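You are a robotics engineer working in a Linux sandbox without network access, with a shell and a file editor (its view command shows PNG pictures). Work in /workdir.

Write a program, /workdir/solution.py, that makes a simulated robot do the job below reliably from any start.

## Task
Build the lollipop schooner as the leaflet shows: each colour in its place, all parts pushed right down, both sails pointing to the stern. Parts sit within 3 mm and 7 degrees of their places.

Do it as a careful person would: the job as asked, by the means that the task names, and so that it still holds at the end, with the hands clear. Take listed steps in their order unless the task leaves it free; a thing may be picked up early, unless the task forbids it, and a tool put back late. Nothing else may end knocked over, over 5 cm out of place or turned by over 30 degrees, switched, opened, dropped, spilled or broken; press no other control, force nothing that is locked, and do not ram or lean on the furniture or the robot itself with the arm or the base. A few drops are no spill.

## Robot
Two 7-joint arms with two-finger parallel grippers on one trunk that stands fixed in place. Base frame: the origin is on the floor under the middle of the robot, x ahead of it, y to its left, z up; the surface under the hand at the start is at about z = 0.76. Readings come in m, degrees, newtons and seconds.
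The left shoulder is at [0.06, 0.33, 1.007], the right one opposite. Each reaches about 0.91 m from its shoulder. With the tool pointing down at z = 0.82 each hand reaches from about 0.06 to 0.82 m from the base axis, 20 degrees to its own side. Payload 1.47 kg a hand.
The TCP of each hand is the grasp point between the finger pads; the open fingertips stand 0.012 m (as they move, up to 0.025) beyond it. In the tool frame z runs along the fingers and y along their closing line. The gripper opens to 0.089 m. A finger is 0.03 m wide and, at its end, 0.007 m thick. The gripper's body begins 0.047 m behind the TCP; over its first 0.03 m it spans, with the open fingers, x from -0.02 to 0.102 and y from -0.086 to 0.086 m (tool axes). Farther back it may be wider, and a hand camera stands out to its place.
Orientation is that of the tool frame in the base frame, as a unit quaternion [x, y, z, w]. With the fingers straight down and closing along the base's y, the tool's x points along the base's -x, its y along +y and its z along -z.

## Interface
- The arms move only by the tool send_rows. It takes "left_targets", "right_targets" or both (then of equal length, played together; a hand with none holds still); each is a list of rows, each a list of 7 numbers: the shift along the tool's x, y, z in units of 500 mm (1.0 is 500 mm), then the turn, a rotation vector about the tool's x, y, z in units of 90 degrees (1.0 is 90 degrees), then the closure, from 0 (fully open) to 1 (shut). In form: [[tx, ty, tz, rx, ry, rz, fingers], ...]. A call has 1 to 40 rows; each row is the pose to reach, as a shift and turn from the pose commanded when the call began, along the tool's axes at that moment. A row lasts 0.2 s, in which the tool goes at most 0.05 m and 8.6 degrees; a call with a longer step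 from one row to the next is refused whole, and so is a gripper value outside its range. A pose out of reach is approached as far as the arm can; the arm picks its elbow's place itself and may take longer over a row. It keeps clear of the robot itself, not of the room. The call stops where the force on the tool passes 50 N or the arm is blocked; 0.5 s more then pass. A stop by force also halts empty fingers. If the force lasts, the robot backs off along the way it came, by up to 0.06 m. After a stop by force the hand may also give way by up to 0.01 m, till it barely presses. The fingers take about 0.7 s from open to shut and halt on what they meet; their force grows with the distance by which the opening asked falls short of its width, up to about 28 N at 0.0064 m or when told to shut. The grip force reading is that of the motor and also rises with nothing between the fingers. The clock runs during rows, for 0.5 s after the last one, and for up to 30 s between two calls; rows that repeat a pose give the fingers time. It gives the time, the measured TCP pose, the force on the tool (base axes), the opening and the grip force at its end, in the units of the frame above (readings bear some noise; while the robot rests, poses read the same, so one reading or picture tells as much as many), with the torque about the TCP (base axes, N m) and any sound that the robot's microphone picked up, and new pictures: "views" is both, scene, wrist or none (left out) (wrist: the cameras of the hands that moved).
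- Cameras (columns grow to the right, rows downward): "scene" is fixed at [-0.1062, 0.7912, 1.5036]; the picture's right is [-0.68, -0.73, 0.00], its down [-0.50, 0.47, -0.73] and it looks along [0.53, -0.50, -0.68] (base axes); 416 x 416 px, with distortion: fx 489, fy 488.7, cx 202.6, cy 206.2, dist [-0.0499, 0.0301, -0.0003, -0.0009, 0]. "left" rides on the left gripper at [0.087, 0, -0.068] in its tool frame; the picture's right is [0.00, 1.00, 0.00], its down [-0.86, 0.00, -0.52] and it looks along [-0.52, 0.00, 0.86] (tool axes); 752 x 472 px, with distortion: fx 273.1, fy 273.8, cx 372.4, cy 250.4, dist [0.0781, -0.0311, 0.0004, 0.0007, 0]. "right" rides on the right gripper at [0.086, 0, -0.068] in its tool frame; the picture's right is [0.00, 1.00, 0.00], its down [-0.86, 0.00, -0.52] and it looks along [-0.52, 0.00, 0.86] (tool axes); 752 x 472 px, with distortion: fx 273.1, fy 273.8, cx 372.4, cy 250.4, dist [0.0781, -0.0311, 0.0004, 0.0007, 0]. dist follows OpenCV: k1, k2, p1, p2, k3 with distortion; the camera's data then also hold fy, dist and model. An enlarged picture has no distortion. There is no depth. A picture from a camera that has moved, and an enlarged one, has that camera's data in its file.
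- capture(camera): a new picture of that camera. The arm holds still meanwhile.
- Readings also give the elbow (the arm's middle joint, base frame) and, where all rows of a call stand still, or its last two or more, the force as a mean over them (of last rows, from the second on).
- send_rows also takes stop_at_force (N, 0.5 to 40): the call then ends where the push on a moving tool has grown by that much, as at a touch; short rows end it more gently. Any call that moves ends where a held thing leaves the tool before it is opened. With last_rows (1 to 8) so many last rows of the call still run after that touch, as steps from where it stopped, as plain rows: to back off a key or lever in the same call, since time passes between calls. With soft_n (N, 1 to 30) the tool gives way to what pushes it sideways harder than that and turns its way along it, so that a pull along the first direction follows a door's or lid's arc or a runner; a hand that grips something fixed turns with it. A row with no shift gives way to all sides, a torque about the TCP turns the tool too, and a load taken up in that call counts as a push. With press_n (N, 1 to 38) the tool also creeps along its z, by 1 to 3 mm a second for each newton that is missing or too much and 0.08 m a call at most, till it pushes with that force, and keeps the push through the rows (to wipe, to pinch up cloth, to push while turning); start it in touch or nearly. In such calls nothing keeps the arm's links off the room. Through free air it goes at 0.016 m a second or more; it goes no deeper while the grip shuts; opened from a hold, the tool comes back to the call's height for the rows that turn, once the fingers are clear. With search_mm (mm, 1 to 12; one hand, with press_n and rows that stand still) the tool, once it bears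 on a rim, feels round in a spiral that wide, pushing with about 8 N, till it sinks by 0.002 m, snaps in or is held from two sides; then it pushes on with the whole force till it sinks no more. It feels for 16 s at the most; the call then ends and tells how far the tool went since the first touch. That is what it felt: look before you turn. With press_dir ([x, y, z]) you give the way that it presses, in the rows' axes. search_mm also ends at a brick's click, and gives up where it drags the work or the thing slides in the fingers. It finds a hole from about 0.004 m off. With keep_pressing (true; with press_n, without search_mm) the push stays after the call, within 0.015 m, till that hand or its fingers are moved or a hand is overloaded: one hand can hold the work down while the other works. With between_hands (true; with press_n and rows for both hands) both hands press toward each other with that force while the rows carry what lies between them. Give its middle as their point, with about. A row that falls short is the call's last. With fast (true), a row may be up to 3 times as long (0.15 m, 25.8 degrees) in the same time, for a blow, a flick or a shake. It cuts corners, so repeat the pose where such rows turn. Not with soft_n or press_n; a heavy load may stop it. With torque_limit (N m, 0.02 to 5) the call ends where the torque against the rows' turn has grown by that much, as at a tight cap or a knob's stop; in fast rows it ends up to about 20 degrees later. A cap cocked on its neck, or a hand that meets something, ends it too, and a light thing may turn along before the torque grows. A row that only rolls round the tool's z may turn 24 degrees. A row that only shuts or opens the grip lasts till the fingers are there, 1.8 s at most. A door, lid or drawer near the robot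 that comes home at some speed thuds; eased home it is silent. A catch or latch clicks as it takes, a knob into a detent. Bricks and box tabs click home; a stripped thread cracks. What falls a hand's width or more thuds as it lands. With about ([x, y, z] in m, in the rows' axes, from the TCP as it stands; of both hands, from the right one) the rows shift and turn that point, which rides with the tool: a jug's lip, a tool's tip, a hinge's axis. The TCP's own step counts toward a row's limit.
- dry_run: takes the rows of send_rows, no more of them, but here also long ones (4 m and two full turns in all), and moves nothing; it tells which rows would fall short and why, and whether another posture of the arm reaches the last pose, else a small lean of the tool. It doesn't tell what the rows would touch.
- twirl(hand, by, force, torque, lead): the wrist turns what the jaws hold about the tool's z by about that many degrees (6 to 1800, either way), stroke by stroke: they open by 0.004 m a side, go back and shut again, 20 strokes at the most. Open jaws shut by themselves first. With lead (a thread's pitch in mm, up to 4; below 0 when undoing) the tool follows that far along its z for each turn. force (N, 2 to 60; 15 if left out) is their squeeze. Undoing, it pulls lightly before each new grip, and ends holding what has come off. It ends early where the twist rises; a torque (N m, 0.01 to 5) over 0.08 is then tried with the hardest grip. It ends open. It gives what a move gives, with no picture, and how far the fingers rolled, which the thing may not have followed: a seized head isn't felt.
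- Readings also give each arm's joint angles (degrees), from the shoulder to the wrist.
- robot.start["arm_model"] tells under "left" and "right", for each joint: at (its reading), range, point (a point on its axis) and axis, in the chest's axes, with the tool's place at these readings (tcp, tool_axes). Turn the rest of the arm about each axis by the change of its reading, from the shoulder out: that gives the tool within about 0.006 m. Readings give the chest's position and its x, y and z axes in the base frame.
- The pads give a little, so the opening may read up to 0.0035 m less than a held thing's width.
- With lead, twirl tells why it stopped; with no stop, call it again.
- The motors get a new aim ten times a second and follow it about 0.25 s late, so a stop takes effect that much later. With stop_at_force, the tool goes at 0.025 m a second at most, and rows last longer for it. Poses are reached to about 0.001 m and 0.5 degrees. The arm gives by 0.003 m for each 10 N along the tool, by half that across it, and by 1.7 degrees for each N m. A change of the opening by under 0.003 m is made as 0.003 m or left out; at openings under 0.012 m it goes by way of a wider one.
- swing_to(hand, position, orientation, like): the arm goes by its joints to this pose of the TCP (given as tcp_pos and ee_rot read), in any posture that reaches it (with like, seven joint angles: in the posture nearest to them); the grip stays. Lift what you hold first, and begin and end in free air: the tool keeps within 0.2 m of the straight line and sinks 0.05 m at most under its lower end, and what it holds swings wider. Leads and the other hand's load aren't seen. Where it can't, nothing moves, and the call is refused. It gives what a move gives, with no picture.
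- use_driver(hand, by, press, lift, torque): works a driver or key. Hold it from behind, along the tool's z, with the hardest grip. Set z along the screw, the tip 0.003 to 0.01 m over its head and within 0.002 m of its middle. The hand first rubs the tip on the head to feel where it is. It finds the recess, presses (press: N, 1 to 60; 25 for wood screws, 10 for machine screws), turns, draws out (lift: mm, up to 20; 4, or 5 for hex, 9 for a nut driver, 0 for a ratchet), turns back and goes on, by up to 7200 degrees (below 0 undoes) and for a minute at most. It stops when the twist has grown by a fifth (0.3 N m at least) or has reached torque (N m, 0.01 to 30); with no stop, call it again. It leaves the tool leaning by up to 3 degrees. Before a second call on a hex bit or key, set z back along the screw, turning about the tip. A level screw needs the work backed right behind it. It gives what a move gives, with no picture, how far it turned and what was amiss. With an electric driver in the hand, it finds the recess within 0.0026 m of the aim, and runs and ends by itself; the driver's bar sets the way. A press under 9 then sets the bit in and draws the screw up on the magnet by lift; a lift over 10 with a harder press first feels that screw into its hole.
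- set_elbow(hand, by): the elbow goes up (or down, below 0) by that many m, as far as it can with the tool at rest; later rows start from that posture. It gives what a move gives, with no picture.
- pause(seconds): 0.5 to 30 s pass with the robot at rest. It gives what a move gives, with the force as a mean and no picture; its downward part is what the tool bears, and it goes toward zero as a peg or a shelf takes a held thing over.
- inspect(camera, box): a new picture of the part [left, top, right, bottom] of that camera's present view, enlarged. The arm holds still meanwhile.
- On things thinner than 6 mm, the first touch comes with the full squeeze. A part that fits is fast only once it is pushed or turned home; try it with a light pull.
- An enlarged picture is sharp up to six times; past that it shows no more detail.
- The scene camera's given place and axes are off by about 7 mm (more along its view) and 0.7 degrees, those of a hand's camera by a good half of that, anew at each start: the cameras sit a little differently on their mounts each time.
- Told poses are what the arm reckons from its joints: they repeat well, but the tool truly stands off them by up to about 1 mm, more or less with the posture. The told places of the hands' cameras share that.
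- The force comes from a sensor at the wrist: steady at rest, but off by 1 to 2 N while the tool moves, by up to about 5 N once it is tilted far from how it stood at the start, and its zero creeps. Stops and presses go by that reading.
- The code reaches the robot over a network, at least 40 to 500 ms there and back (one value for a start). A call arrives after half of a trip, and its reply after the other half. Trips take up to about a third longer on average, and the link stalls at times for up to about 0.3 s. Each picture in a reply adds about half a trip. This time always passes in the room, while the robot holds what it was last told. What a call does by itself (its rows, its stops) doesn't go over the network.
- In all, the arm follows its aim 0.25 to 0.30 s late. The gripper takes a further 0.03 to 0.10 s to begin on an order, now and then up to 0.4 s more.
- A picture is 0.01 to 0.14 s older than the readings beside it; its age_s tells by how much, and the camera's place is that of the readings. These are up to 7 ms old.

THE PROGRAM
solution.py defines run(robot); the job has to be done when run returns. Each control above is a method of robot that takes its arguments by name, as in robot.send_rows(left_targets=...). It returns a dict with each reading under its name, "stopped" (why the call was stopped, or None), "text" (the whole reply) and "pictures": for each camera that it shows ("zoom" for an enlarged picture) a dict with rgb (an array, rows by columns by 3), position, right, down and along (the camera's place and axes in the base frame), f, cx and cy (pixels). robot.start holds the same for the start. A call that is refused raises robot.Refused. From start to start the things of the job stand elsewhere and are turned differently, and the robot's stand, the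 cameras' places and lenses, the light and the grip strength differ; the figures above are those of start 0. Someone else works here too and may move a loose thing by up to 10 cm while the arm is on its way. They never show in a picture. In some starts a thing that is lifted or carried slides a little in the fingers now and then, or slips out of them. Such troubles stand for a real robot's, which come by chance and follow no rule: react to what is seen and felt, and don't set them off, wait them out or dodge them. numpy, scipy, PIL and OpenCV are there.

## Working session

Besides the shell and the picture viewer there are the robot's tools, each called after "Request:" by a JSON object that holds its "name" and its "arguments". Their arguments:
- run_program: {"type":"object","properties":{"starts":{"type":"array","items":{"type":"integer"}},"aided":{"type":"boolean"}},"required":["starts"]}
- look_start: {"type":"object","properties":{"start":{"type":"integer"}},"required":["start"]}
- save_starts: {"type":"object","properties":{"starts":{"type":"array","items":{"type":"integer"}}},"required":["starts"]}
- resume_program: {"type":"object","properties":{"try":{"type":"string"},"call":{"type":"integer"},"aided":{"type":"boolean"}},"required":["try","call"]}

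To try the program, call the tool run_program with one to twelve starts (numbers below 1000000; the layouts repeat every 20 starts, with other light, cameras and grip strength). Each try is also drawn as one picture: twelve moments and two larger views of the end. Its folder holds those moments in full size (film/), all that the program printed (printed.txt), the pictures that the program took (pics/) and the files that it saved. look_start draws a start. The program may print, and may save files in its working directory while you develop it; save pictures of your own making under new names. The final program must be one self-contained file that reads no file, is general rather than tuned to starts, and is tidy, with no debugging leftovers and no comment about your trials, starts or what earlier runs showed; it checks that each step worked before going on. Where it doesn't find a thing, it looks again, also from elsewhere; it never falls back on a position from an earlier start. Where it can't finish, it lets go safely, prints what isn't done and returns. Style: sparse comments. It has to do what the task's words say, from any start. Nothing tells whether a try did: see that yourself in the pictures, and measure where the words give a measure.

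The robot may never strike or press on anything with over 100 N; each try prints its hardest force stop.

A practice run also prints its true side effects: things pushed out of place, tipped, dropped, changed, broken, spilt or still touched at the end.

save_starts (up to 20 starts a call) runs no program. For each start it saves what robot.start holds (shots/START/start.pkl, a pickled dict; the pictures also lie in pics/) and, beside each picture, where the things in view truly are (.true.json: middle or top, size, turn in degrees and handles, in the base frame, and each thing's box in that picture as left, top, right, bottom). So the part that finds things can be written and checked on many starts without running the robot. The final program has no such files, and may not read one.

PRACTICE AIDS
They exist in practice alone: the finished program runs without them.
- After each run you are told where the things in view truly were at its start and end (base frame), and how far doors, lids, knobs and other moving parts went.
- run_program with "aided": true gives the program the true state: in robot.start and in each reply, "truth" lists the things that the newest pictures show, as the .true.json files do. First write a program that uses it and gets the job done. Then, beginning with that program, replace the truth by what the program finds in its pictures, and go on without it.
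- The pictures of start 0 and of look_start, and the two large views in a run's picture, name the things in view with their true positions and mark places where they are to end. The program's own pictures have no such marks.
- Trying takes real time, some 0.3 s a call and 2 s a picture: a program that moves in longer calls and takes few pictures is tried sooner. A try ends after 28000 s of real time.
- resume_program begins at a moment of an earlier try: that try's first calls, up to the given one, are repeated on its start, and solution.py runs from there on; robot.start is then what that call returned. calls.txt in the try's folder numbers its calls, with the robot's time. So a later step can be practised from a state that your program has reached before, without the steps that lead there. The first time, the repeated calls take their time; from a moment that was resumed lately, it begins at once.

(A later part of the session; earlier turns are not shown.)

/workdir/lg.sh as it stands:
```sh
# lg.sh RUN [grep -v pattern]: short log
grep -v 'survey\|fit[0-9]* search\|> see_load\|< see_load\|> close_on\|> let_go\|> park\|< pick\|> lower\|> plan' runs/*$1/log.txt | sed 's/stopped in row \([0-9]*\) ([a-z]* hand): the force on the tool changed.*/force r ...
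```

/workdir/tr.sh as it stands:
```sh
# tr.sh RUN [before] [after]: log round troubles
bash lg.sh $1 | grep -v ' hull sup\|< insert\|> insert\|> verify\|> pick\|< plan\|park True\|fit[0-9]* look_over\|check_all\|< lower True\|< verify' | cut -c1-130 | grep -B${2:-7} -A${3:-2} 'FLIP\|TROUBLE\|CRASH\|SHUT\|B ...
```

```bash
cd /workdir; bash tr.sh 045_start120 9 3; bash lg.sh 045_start120 | tail -40
```

```text
 54 114 STOP send_rows force row 5
 59 120 fit9 verify rudder sup 0.78/458 moved[-1.1 -0.4 0.8] 0.3deg err[-0.8 0.6 1.4] tilt 0/0
 59 120 < mount None 
 59 120 > mount cabin cabin right cost 0.2 w42 tilts [0, 0] at[ 0. 0. 33.5]
 59 120 noroute left
 59 120 noroute left
 59 120 noroute left
 66 147 fit10 look_again cabin sup 0.80/184 moved[-1. -0.2 0.5] 1.0deg err[-0.7 0.5 1.7] tilt 1/0
 68 152 < close_on True width 41.6
 75 168 REFUSED swing_to it found no way there; nothing moved
 79 173 fit11 see_load cabin sup 0.79/286 moved[-0.7 -1.3 -0.7] 1.1deg err[-2.1 0.6 0.8] tilt 1/1
 82 175 fit12 see_load cabin sup 0.80/284 moved[-0.1 0.1 -0.1] 0.2deg err[-2.2 0.1 0.5] tilt 0/0
 83 178 STOP send_rows force row 5
--
 199 375 > mount teal lollipop fore port lollipop left cost 5.4 w26 tilts [13, 76] at[19.8 -0.9 2. ]
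 207 397 fit30 look_again teal lollipop sup 0.75/242 moved[ 0.8 -0.5 -0.3] 1.3deg err[0.2 0.7 0.6] tilt 80/80
 209 402 < close_on True width 24.7
 219 423 fit31 see_load teal lollipop sup 0.69/353 moved[-0.5 -0.5 -0.4] 1.2deg err[-0.1 0.7 -1.1] tilt 1/2
 224 432 fit32 see_load teal lollipop sup 0.69/356 moved[1. 0.5 0.8] 1.4deg err[ 1. 1.9 -0.4] tilt 1/1
 225 436 STOP send_rows force row 10
 229 439 fit33 verify teal lollipop sup 0.76/400 moved[ 0. 0.8 -0.8] 0.9deg err[ 1.2 1.2 -0.2] tilt 1/1
 229 439 > mount teal lollipop aft starboard lollipop right cost 4.4 w26 tilts [34, 52] at[ 13.8 -12.8 10.7]
 233 450 fit34 look_again teal lollipop sup 0.40/114 moved[0. 0.1 0.1] 1.1deg err[-1.3 1.6 0.9] tilt 79/80
 233 450 TROUBLE the teal lollipop is not where it was
 233 450 > locate teal lollipop
 233 450 > look_over [492.7 -93.4 785. ] 0.125 0
 243 468 > mount teal lollipop aft starboard lollipop right cost 4.5 w26 tilts [35, 52] at[ 13.8 -12.8 10.7]
 247 479 fit38 look_again teal lollipop sup 0.45/96 moved[-0. -0.2 -0.2] 0.9deg err[-1.7 1.8 1.1] tilt 80/80
 247 479 TROUBLE the teal lollipop is not where it was
 247 479 > locate teal lollipop
 247 479 > look_over [492.3 -93.2 785. ] 0.125 0
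 257 497 > free teal lollipop
--
 428 822 fit68 verify blue pennant sup 0.79/347 moved[-0.2 -0.2 -1.8] 2.1deg err[-1.8 0.2 -3.4] tilt 4/4
 428 822 fit68 verify mast sup 0.64/105 moved[-2. -0.2 -0.1] 1.2deg err[-2.4 -0.4 -1.5] tilt 3/2
 431 826 fit69 verify blue pennant sup 0.68/350 moved[4.6 1. 0.2] 1.8deg err[-0.7 0.5 -1.9] tilt 4/4
 431 826 fit69 verify mast sup 0.79/117 moved[2.1 0.2 0.1] 1.2deg err[-0.3 -0.2 -1.5] tilt 2/2
 431 826 > mount yellow pennant fore pennant left cost 1.5 w14 tilts [1, 1] at[ 0. 0. 29.8]
 434 833 fit70 look_again yellow pennant sup 0.80/166 moved[-0.1 1.2 0. ] 1.5deg err[ 0.8 1.5 -1.3] tilt 1/0
 436 838 < close_on True width 14.0
 439 845 STOP swing_to stopped (left hand): the held thing left the tool
 439 845 SOUND heard: thud
 439 845 TROUBLE the left arm was stopped on its way
 439 845 > recover 
 441 849 > locate yellow pennant
 441 849 > look_over [511.4 358.8 785. ] 0.125 0
 456 878 FLIP yellow pennant
 456 878 > free yellow pennant
 456 878 > push yellow pennant
 460 887 fit75 look_again yellow pennant sup 0.83/184 moved[-0. -0.3 0.2] 2.3deg err[ 0.2 -0.2 -0.7] tilt 90/90
 463 895 STOP send_rows force row 8
 465 898 < push True 
 465 898 > locate yellow pennant
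 465 898 > look_over [515.2 327.8 785. ] 0.125 0
 480 927 FLIP yellow pennant
 480 927 > free yellow pennant
 480 927 > push yellow pennant
 484 935 fit80 look_again yellow pennant sup 0.83/184 moved[-0.2 0.3 -0.1] 1.8deg err[ 0.1 1. -0.8] tilt 89/90
 489 946 < push True 
 489 946 > locate yellow pennant
 489 946 > look_over [511.1 329. 785. ] 0.125 0
 504 973 FLIP yellow pennant
 504 973 > free yellow pennant
 504 973 > push yellow pennant
 509 982 fit85 look_again yellow pennant sup 0.80/191 moved[ 0.6 -0. 0.1] 2.5deg err[ 0.3 0.3 -1. ] tilt 91/90
 511 988 STOP send_rows force row 4
 514 993 < push True 
 514 993 > locate yellow pennant
 514 993 > look_over [500.3 333.3 785. ] 0.125 0
 528 1018 noroute left
 532 1034 FLIP yellow pennant
 532 1034 < look_over None cpu 17
 532 1034 < locate None cpu 17
 532 1034 > free yellow pennant
 532 1034 > push yellow pennant
 538 1047 fit90 look_again yellow pennant sup 0.82/189 moved[ 0.1 -0.5 0.3] 1.4deg err[-0.2 -0.4 -0.4] tilt 90/90
 543 1058 < push True 
 543 1058 > locate yellow pennant
 543 1058 > look_over [510.8 325.6 785. ] 0.125 0
 555 1080 noroute left
 555 1080 noroute left
 559 1107 FLIP yellow pennant
 559 1107 < look_over None cpu 26
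 559 1107 < locate None cpu 26
 559 1107 > free yellow pennant
 559 1107 > push yellow pennant
 565 1120 fit95 look_again yellow pennant sup 0.76/193 moved[ 0.5 0.4 -0.3] 1.1deg err[ 0.4 0.5 -0.6] tilt 90/90
 570 1131 < push True 
 570 1131 > locate yellow pennant
 570 1131 > look_over [508.4 327.5 785. ] 0.125 0
 583 1156 noroute left
 586 1173 FLIP yellow pennant
 586 1173 < look_over None cpu 20
 586 1173 < locate None cpu 20
 586 1173 > free yellow pennant
--
 624 1252 < push True 
 624 1252 > locate yellow pennant
 624 1252 > look_over [494.6 326.9 785. ] 0.125 0
 642 1291 < look_over None cpu 13
 642 1291 < locate None cpu 13
 642 1291 > mount yellow pennant fore pennant left cost 4.1 w21 tilts [36] at[ 11.9 -20.3 10.5]
 643 1295 noroute left
 643 1295 noroute left
 643 1295 noroute left
 643 1295 TROUBLE no clear way for the left arm
 643 1295 > mount yellow pennant fore pennant left cost 3.9 w21 tilts [36] at[ 9.7 -22.5 10.5]
 643 1295 noroute left
 643 1295 noroute left
 643 1295 noroute left
 643 1295 TROUBLE no clear way for the left arm
 643 1295 CAP
 643 1295 END real 1847 cpu 331
 597 1198 < push True 
 597 1198 > locate yellow pennant
 597 1198 > look_over [505.7 326.5 785. ] 0.125 0
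 606 1212 fit101 look_over hull sup 0.82/506 moved[ 0.1 -0.1 -1. ] 0.0deg err[ 0.3 0.5 -0.5] tilt 0/0
 606 1212 fit102 look_over rigging board sup 0.77/1040 moved[ 0.2 0.1 -0. ] 0.3deg err[1. 0.8 0.5] tilt 0/0
 616 1236 < look_over None cpu 14
 616 1236 < locate None cpu 14
 616 1236 > free yellow pennant
 616 1236 > push yellow pennant
 616 1236 < park True 
 619 1241 fit104 look_again yellow pennant sup 0.82/189 moved[ 0. 0.5 -0.3] 4.4deg err[-0.4 0.9 -0.4] tilt 89/90
 624 1252 < push True 
 624 1252 > locate yellow pennant
 624 1252 > look_over [494.6 326.9 785. ] 0.125 0
 633 1267 fit105 look_over hull sup 0.85/506 moved[ 0.1 0.5 -0.9] 0.1deg err[ 0.4 1.1 -0.4] tilt 0/0
 633 1267 fit106 look_over rigging board sup 0.82/1040 moved[0.1 0.1 0.1] 0.3deg err[1.1 0.9 0.6] tilt 0/0
 642 1291 < look_over None cpu 13
 642 1291 < locate None cpu 13
 642 1291 < plan 8.98 left cost 4.1 w21 tilts [36] at[ 11.9 -20.3 10.5] 
 642 1291 > mount yellow pennant fore pennant left cost 4.1 w21 tilts [36] at[ 11.9 -20.3 10.5]
 642 1291 > pick yellow pennant left cost 4.1 w21 tilts [36] at[ 11.9 -20.3 10.5]
 642 1291 < park True 
 643 1295 noroute left
 643 1295 < park True 
 643 1295 noroute left
 643 1295 < park True 
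 643 1295 noroute left
 643 1295 TROUBLE no clear way for the left arm
 643 1295 < plan 9 left cost 3.9 w21 tilts [36] at[ 9.7 -22.5 10.5] 
 643 1295 > mount yellow pennant fore pennant left cost 3.9 w21 tilts [36] at[ 9.7 -22.5 10.5]
 643 1295 > pick yellow pennant left cost 3.9 w21 tilts [36] at[ 9.7 -22.5 10.5]
 643 1295 < park True 
 643 1295 noroute left
 643 1295 < park True 
 643 1295 noroute left
 643 1295 < park True 
 643 1295 noroute left
 643 1295 TROUBLE no clear way for the left arm
 643 1295 CAP
 643 1295 END real 1847 cpu 331
```

View /workdir/runs/045_start120/film.png

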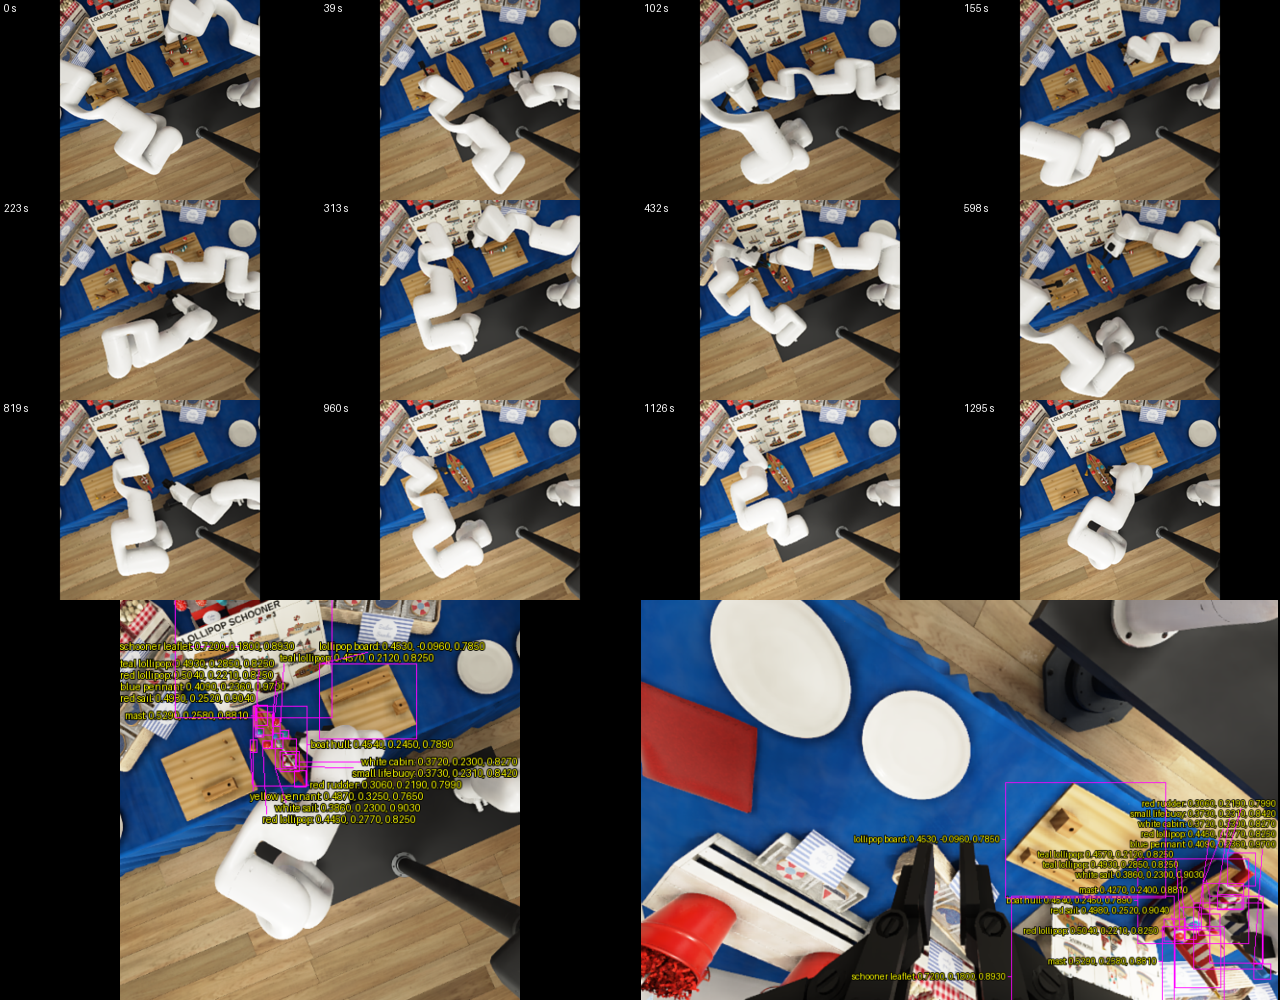

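```bash
cd /workdir && for r in 122 124 129 130; do echo == $r; bash tr.sh 045_start$r 5 3; done; ls runs/045_start120/ov | sed -n '30,40p'; ls runs/045_start120/*.pkl
```

```text
== 122
 341 709 STOP send_rows force row 34
 346 716 fit55 verify red sail sup 0.81/364 moved[ 0.3 0.5 -0.1] 1.0deg err[ 0. -0.2 0.7] tilt 1/1
 346 716 fit55 verify mast sup 0.81/158 moved[ 0. 0.2 -0.1] 0.4deg err[0.3 0.8 0.1] tilt 0/0
 346 716 > mount blue pennant main pennant left cost 2.4 w14 tilts [1, 2] at[ 7.8 -4.5 29.8]
 353 729 fit56 look_again blue pennant sup 0.49/87 moved[-0.4 -0.4 0.3] 1.7deg err[-18.1 7.5 0.1] tilt 0/0
 353 729 TROUBLE the blue pennant is not where it was
 353 729 > locate blue pennant
 353 729 > look_over [430.9 592.5 785. ] 0.125 0
 363 747 > mount yellow pennant fore pennant left cost 1.5 w14 tilts [1, 0] at[-9. 0. 29.8]
== 124
 255 504 fit38 see_load teal lollipop sup 0.71/365 moved[ 0.1 -0.1 -0.2] 0.8deg err[-0.1 0.6 0.2] tilt 1/2
 259 511 fit39 see_load teal lollipop sup 0.68/385 moved[ 0.1 -0.1 -0.3] 0.5deg err[ 0.6 -0.2 0.2] tilt 0/1
 265 522 fit40 verify teal lollipop sup 0.74/420 moved[-1.2 0. -0.1] 1.5deg err[-0.6 -0.3 0.9] tilt 0/0
 265 522 > mount red lollipop fore starboard lollipop left cost 3.6 w26 tilts [27, 63] at[-18.9 -0.2 0.5]
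 274 541 fit41 look_again red lollipop sup 0.53/260 moved[-4.2 2.9 -0.4] 9.5deg err[ -5.4 -6.4 -11.1] tilt 96/117
 274 541 TROUBLE the red lollipop is not where it was
 274 541 > locate red lollipop
 274 541 > look_over [ 483.6 -124.4 785. ] 0.125 0
 287 567 > free red lollipop
== 129
 247 429 fit39 verify teal lollipop sup 0.78/450 moved[ 1.1 -0.5 0.1] 0.5deg err[ 0.3 -0.4 -0. ] tilt 0/0
 247 429 > mount red lollipop fore starboard lollipop right cost 3.3 w26 tilts [38, 45] at[20.3 -0. 7.5]
 256 446 fit40 look_again red lollipop sup 0.76/143 moved[-0.3 0.1 0.4] 0.5deg err[-0.1 1.1 0.4] tilt 79/80
 257 449 STOP send_rows force row 13
 258 451 < close_on False width 31.7
 258 451 TROUBLE no hold on the red lollipop
 258 451 > locate red lollipop
 258 451 > look_over [604.9 -77.9 785. ] 0.125 0
 271 470 > mount red lollipop fore starboard lollipop right cost 2.5 w26 tilts [37, 45] at[20.3 -0. 7.5]
 274 479 fit43 look_again red lollipop sup 0.84/260 moved[0.8 0. 0.1] 1.6deg err[0.5 0.1 0.6] tilt 78/80
 275 482 STOP send_rows force row 12
 276 484 < close_on False width 31.7
 276 484 TROUBLE no hold on the red lollipop
 276 484 > locate red lollipop
 276 484 > look_over [605.5 -78.9 785. ] 0.125 0
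 288 501 > mount red lollipop fore starboard lollipop left cost 4.5 w26 tilts [20, 90] at[19.6 -0. 9. ]
== 130
 34 52 > mount rudder rudder right cost 1.8 w38 tilts [4] at[ -6. -17.9 22. ]
 38 88 fit6 look_again rudder sup 0.73/211 moved[-1.5 -1.6 0.8] 5.0deg err[-0.5 0.3 1.5] tilt 90/84
 40 93 < close_on True width 38.4
 41 95 STOP send_rows stopped in row 8 (right hand): the held thing left the tool
 43 99 TROUBLE the rudder did not come along
 43 99 > locate rudder
 43 99 > look_over [ 489.5 -227.4 785. ] 0.125 0
 52 110 > mount rudder rudder right cost 1.3 w38 tilts [5] at[ -6. -19.9 16. ]
--
 89 182 fit16 verify rudder sup 0.72/355 moved[ 0.3 0.1 -0.3] 0.6deg err[ 0.5 0.5 -0.5] tilt 0/0
 89 182 > mount cabin cabin left cost 0.6 w42 tilts [0, 0] at[ 8. 0. 37.5]
 94 192 fit17 look_again cabin sup 0.82/186 moved[0.4 0.7 0.1] 0.5deg err[0.4 0.6 1.4] tilt 1/0
 96 198 < close_on True width 42.0
 97 201 > pass_on left cabin
 97 201 TROUBLE the cabin cannot be passed to the other hand
 97 201 > recover 
 99 208 > set_down left
 102 216 STOP send_rows force row 13
030_look_again.jpg
031_see_load.jpg
032_see_load.jpg
033_verify.jpg
034_look_again.jpg
037_search.jpg
038_look_again.jpg
041_search.jpg
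042_look_again.jpg
045_search.jpg
046_look_again.jpg
runs/045_start120/state115.pkl
runs/045_start120/state143.pkl
runs/045_start120/state168.pkl
runs/045_start120/state199.pkl
runs/045_start120/state229.pkl
runs/045_start120/state233.pkl
runs/045_start120/state247.pkl
runs/045_start120/state302.pkl
runs/045_start120/state349.pkl
runs/045_start120/state380.pkl
runs/045_start120/state403.pkl
runs/045_start120/state431.pkl
runs/045_start120/state439.pkl
runs/045_start120/state59.pkl
runs/045_start120/state643.pkl
runs/045_start120/state88.pkl
```

```bash
cd /workdir && python3 - <<'E'
import cv2,numpy as np
fs=['045_start120/ov/034_look_again.jpg','045_start122/ov/056_look_again.jpg','045_start124/ov/041_look_again.jpg','045_start129/ov/043_look_again.jpg']
ims=[cv2.imread('runs/'+f) for f in fs]
cv2.imwrite('v/a.png',np.vstack([np.hstack(ims[:2]),np.hstack(ims[2:])]))
E
bash lg.sh 045_start130 | sed -n '1,70p' | grep -v 'hull sup' | cut -c1-140
```

```text
 34 52 < plan 6.28 right cost 1.8 w38 tilts [4] at[ -6. -17.9 22. ] cpu 10
 34 52 > mount rudder rudder right cost 1.8 w38 tilts [4] at[ -6. -17.9 22. ]
 34 52 > pick rudder right cost 1.8 w38 tilts [4] at[ -6. -17.9 22. ]
 35 84 < park True 
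 38 88 fit6 look_again rudder sup 0.73/211 moved[-1.5 -1.6 0.8] 5.0deg err[-0.5 0.3 1.5] tilt 90/84
 40 93 < close_on True width 38.4
 41 95 STOP send_rows stopped in row 8 (right hand): the held thing left the tool
 43 99 TROUBLE the rudder did not come along
 43 99 > locate rudder
 43 99 > look_over [ 489.5 -227.4 785. ] 0.125 0
 52 110 fit7 look_over lollipop board sup 0.81/809 moved[-0.9 -1.2 0.6] 0.1deg err[-0.8 0.3 1.2] tilt 0/0
 52 110 fit8 look_over cabin sup 0.73/541 moved[-0.7 -1.3 1. ] 0.4deg err[-0. -0.1 1.3] tilt 0/0
 52 110 fit9 look_over teal lollipop sup 0.75/473 moved[-1.4 -2. -2.6] 8.5deg err[-0.5 -0.3 1.1] tilt 77/75
 52 110 fit10 look_over red lollipop sup 0.35/531 moved[-0. 0.6 -1.3] 12.0deg err[-0.3 -9.1 -0.4] tilt 79/81
 52 110 < plan 5.88 right cost 1.3 w38 tilts [5] at[ -6. -19.9 16. ] 
 52 110 > mount rudder rudder right cost 1.3 w38 tilts [5] at[ -6. -19.9 16. ]
 52 110 > pick rudder right cost 1.3 w38 tilts [5] at[ -6. -19.9 16. ]
 52 110 < park True 
 58 132 fit12 look_again rudder sup 0.71/260 moved[ 0.7 -1.6 -0.8] 3.2deg err[ 0.3 -0.5 1.3] tilt 84/84
 60 137 < close_on True width 37.9
 61 140 > pass_on right rudder
 70 154 fit13 see_load rudder sup 0.74/357 moved[-0.6 0.7 -2.3] 0.9deg err[ 0.4 0.6 -0.6] tilt 61/61
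 72 159 < close_on True width 14.0
 74 162 < pass_on left 
 76 166 > insert left rudder 
 80 171 fit14 see_load rudder sup 0.77/292 moved[0.8 0.1 0.4] 0.6deg err[0.3 1. 0.2] tilt 0/0
 83 173 fit15 see_load rudder sup 0.72/280 moved[-0. -0.2 -0.2] 0.1deg err[ 0.6 0.6 -0.1] tilt 0/0
 84 176 STOP send_rows force row 5
 85 178 < lower True left [0.9 0.2 0.6] F[-3. -0.3 7.5] w14.0
 85 178 < insert True 
 87 182 > verify left rudder
 89 182 fit16 verify rudder sup 0.72/355 moved[ 0.3 0.1 -0.3] 0.6deg err[ 0.5 0.5 -0.5] tilt 0/0
 89 182 < verify None high -0.3 aside 0.2 twist 0.5 lean 0.1
 89 182 < plan 0.586 left cost 0.6 w42 tilts [0, 0] at[ 8. 0. 37.5] 
 89 182 > mount cabin cabin left cost 0.6 w42 tilts [0, 0] at[ 8. 0. 37.5]
 89 182 > pick cabin left cost 0.6 w42 tilts [0, 0] at[ 8. 0. 37.5]
 91 187 < park True 
 94 192 fit17 look_again cabin sup 0.82/186 moved[0.4 0.7 0.1] 0.5deg err[0.4 0.6 1.4] tilt 1/0
 96 198 < close_on True width 42.0
 97 201 > pass_on left cabin
 97 201 TROUBLE the cabin cannot be passed to the other hand
 97 201 > recover 
 99 208 > set_down left
 99 208 < park True 
 99 208 < plan 0.236 left cost 0.2 w42 tilts [0, 0] at[ 0. 0. 33.5] 
 102 216 STOP send_rows force row 13
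 104 220 > locate cabin
 104 220 > look_over [447. -88. 785.] 0.125 0
 106 223 < park True 
 117 240 fit18 look_over lollipop board sup 0.85/1040 moved[ 0.8 0.2 -0.3] 0.1deg err[0. 0.5 0.2] tilt 0/0
 117 240 fit19 look_over lifebuoy sup 0.79/355 moved[-0.1 -1.4 -0.7] 1.7deg err[ 0.2 -0. -0.1] tilt 21/21
 117 240 fit20 look_over teal lollipop sup 0.79/342 moved[ 0.6 0.7 -0.9] 0.4deg err[ 0.1 -0.6 0.1] tilt 77/76
 117 240 fit21 look_over red lollipop sup 0.14/454 moved[ 0.9 0.7 -1. ] 2.3deg err[-0.6 38. 4.9] tilt 80/80
 117 240 < plan 0.285 left cost 0.3 w42 tilts [0, 0] at[-4. 0. 33.5] 
 117 240 > mount cabin cabin left cost 0.3 w42 tilts [0, 0] at[-4. 0. 33.5]
 117 240 > pick cabin left cost 0.3 w42 tilts [0, 0] at[-4. 0. 33.5]
 118 247 < park True 
 121 250 fit23 look_again cabin sup 0.84/191 moved[0.4 1.4 0.9] 0.1deg err[0.7 1.9 1. ] tilt 0/0
 123 255 < close_on True width 41.6
 126 262 > insert left cabin 
 130 269 fit24 see_load cabin sup 0.76/301 moved[-0.9 -0.8 -0.1] 0.6deg err[-0.2 1.5 0.4] tilt 0/0
 133 271 fit25 see_load cabin sup 0.75/311 moved[ 0. -0.3 0.3] 0.2deg err[-0.6 0.5 0.4] tilt 0/0
 134 273 STOP send_rows force row 5
 135 274 STOP send_rows force row 3
 136 277 STOP send_rows stopped in row 3 (left hand): it sank and bears again, or is held from two sides
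```

View /workdir/v/a.png

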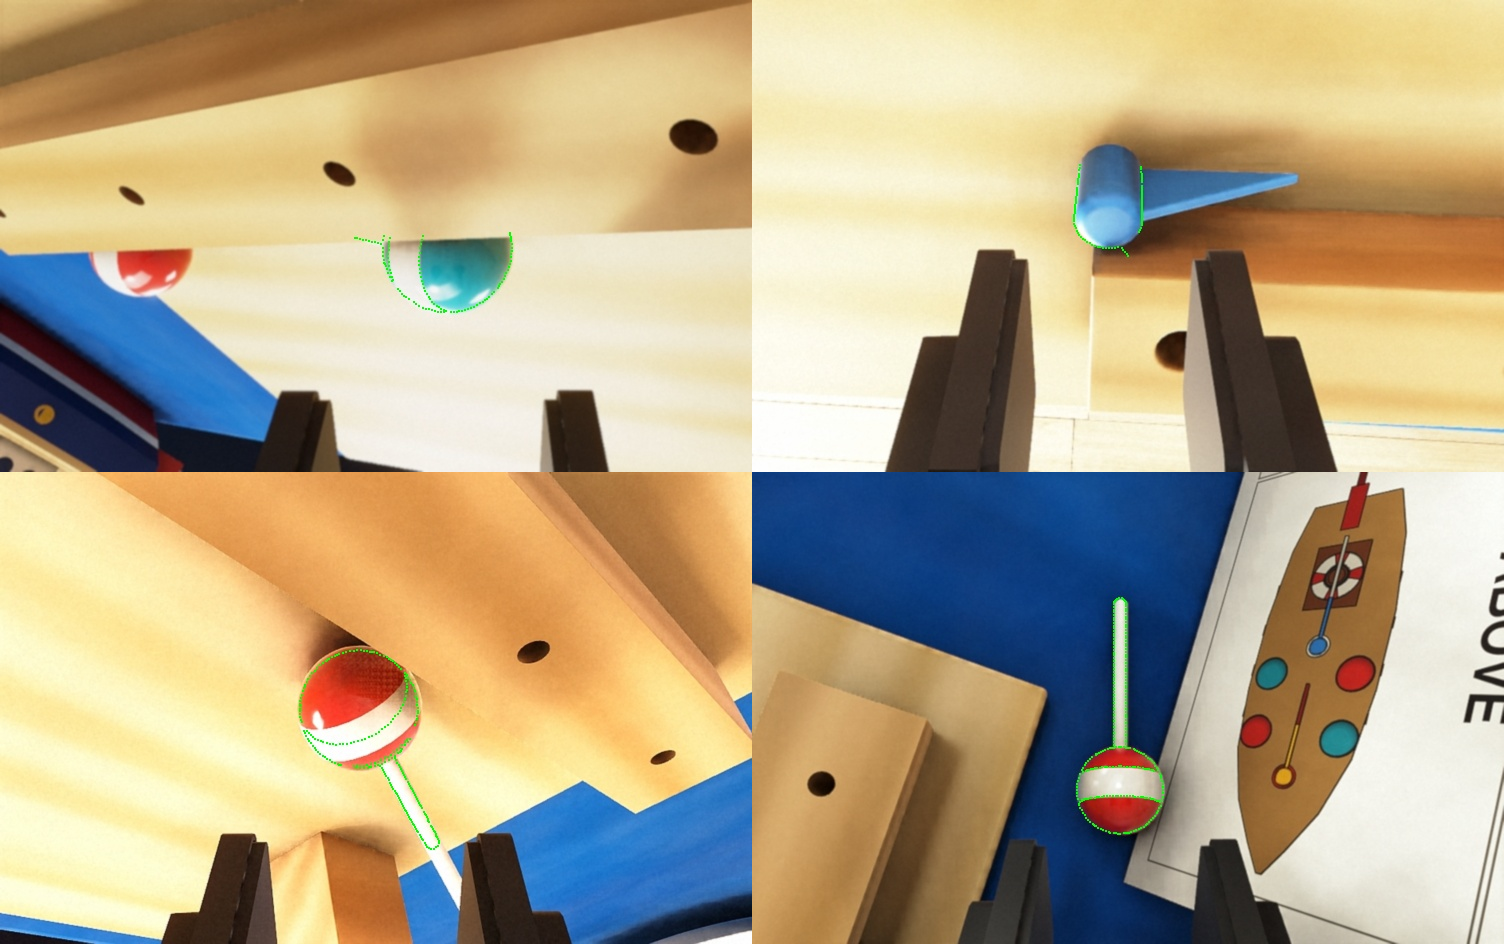

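```bash
cd /workdir && grep -H "left the tool" runs/*/log.txt | cut -c1-150; ls runs | wc -l; cat src/e_room.py; ls runs/045_start120/pics | tail -12
```

```text
runs/021_start56/log.txt:  41    75 STOP send_rows stopped in row 1 (right hand): the held thing left the tool; the commanded pose is now the measured
runs/027_start26/log.txt:  70   160     STOP send_rows stopped in row 7 (right hand): the held thing left the tool; the commanded pose is now the meas
runs/027_start26/log.txt: 110   268     STOP send_rows stopped in row 12 (right hand): the held thing left the tool; the commanded pose is now the mea
runs/036_start31/log.txt: 145   302   STOP swing_to stopped (left hand): the held thing left the tool; the commanded pose is now the measured one {'ha
runs/045_start120/log.txt: 439   845   STOP swing_to stopped (left hand): the held thing left the tool; the commanded pose is now the measured one {'h
runs/045_start130/log.txt:  41    95     STOP send_rows stopped in row 8 (right hand): the held thing left the tool; the commanded pose is now the mea
97


# ---------------------------------------------------------------- the room

CELL, CORNER, GRID = 0.004, np.array([0.1, -0.75]), np.array([225, 450])
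# This far behind its front, the clutter at the back may be this high right up to its sides.
SETBACKS, TOPS = np.array([0.02, 0.05, 0.09, 0.14]), np.array([0.09, 0.145, 0.215, 0.28])


def cell_of(points):
    return tuple(np.moveaxis(np.clip(((points[..., :2] - CORNER) / CELL).astype(int), 0, GRID - 1), -1, 0))


class Room:
    """The table, the things of the job and the clutter around them."""

    def __init__(self):
        self.table, self.front = 0.76, 0.0
        self.things, self.mishaps = [], []
        self.inside, self.walls = np.full(GRID, 0.15), np.full((*GRID, len(TOPS)), -1.0)

    def depth(self, points):
        """How far inside the clutter's outline the points lie."""
        return self.inside[cell_of(points)]

    def ground(self, points):
        """Distance from the table and from the clutter, which is taken to rise steeply from where it begins."""
        cell, height = cell_of(points), points[..., 2] - self.table
        inside = self.inside[cell]
        slope = np.maximum((height - 0.02 - 2.5 * inside) / 2.7, height - TOPS[-1] - 4 * np.maximum(inside - 0.15, 0))
        return np.min([height, slope, np.maximum(-self.walls[cell], height[..., None] - TOPS).min(-1)], 0)

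    def clearance(self, shape, poses, things, limit=0.02):
        best = np.clip(self.ground(apply(poses, shape.corners)).min(1), 0, limit)
        k = np.flatnonzero(best > 0)
        best[k] = np.minimum(best[k], clearance(shape, poses[k], things, limit))
        return best


class Relief:
    """The height of the hull, the cabin and the boards round a place, with their holes and without their pins."""

    def __init__(self, room, things, centre, radius):
        self.corner, self.count = centre[:2] - radius, int(radius / MM)
        eye, z = np.r_[centre[:2], 8.0], np.full((self.count,) * 2, room.table)
        rays = unit(np.dstack([self.corner + 2 * MM * (np.indices(z.shape).transpose(1, 2, 0) + 0.5), z]) - eye).reshape(-1, 3)
        far, colour = (room.table - eye[2]) / rays[:, 2], np.zeros(len(rays), int)
        for thing in (t for t in things if t.kind in (*SEATS, 'cabin')):
            thing.cast(eye, rays, far, colour)
        top = cv2.morphologyEx((eye[2] + far * rays[:, 2]).reshape(z.shape), cv2.MORPH_OPEN, np.ones((7, 7)))
        holes = cv2.dilate((colour == DARK).reshape(z.shape).astype(np.uint8), np.ones((3, 3)))
        self.top = np.maximum(cv2.erode(top, np.ones((2, 2))) - 0.025 * holes, room.table)

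    def height_over(self, points):
        cell = np.clip(((points[..., :2] - self.corner) / (2 * MM)).astype(int), 0, self.count - 1)
        return points[..., 2] - self.top[cell[..., 0], cell[..., 1]]
683_left.json
683_left.png
685_left.json
685_left.png
687_left.json
687_left.png
689_left.json
689_left.png
693_zoom.json
693_zoom.png
698_zoom.json
698_zoom.png
```

```bash
cd /workdir && python3 - <<'E'
import cv2,numpy as np
fs=['045_start120/ov/075_look_again.jpg','045_start120/ov/085_look_again.jpg','045_start120/pics/683_left.png','045_start120/pics/687_left.png']
ims=[cv2.imread('runs/'+f) for f in fs]
cv2.imwrite('v/a.png',np.vstack([np.hstack(ims[:2]),np.hstack(ims[2:])]))
E
cat src/why.py; sed -n '42,62p' src/f_arm.py
```

```text
exec(open('/workdir/src/dry.py').read().split("if __name__=='__main__':\n  for n")[0])
def ld(f):
    n,th,arms=pickle.load(open(f,'rb')); B=scene(n); B.room.things=[Thing(*t) for t in th]; B.hull=B.room.things[0]; B.boards=B.room.things[1:3]; B.arms[0].robot.B=B
    for a,(q,T,w,g,p,l) in zip(B.arms,arms): a.q,a.T,a.width,a.grip,a.pinch=q,T,w,g,p; a.load=B.room.things[l] if l else None; a.robot.q[a.side]=q; a.closure=1-w/SPAN
    for p in PLACES:
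        for t in B.loose():
            if t.kind==p.kind and B.sits(p,t): B.mounted[p]=t
    return B
for f in sys.argv[1:]:
    B=ld(f); a=[a for a in B.arms if a.load][0]; part=a.load; place=[p for p in PLACES if p.kind==part.kind and p not in B.mounted][0]
    site=B.place_site(place,part,[a],pinch_of(a),MM); q=site.handy(a); th=a.obstacles()
    print(f,place.name,a.side,'q0',np.degrees(a.q).round(),'q1',np.degrees(q).round(),'other',a.other.T[:3,3]*1e3)
    for qq in (a.q,q):
        T=a.chain.forward(qq)[0]; print('  tcp',T[0,:3,3]*1e3,'z',T[0,:3,2],'hand',B.room.clearance(a.hand().shape,T,th)*1e3,'load',B.room.clearance(part.shape,T@a.grip,th)*1e3,'links',a.link_clearance([qq],th)*1e3,a.link_clearance([qq],a.other.body())*1e3,'front',B.room.front)
    print('  line',(a.clearance(np.linspace(a.q,q,25),th)*1e3).round())
    for k in range(3): t0=time.time(); print('  route',len(a.route(q)),round(time.time()-t0,1))

    def links(self, points, axes):
        """Centres of the balls that cover the arm."""
        shoulder, upper, wrist = points[:, 1], points[:, 2], points[:, 5]
        forearm = [wrist - d * self.chain.signs[4] * axes[:, 4] for d in (0.32, 0.24, 0.16, 0.08)]
        return np.stack([shoulder, (shoulder + upper) / 2, upper, points[:, 3], *forearm, wrist, points[:, 6]], 1)

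    def hand(self, T=None, width=None):
        width = self.width if width is None else width
        return Thing('hand', self.T if T is None else T, hand_shape(round(max(width, 0), 4)), self.berth)

    def body(self, q=None, width=None):
        T, points, axes = self.chain.forward(self.q if q is None else q)
        balls = [Thing('arm', pose(c), ball_shape(r), self.berth) for c, r in zip(self.links(points, axes)[0], LINK_RADII)]
        return balls + [self.hand(None if q is None else T[0], width)]

    def link_clearance(self, q, things):
        centres = self.links(*self.chain.forward(q)[1:])[:, 2:]
        gaps = [(t.distance(centres, 0.1 + 0.02 * t.berth) - LINK_RADII[2:]) / t.berth for t in things]
        return np.min([self.room.ground(centres) - LINK_RADII[2:], *gaps], (0, 2))
```

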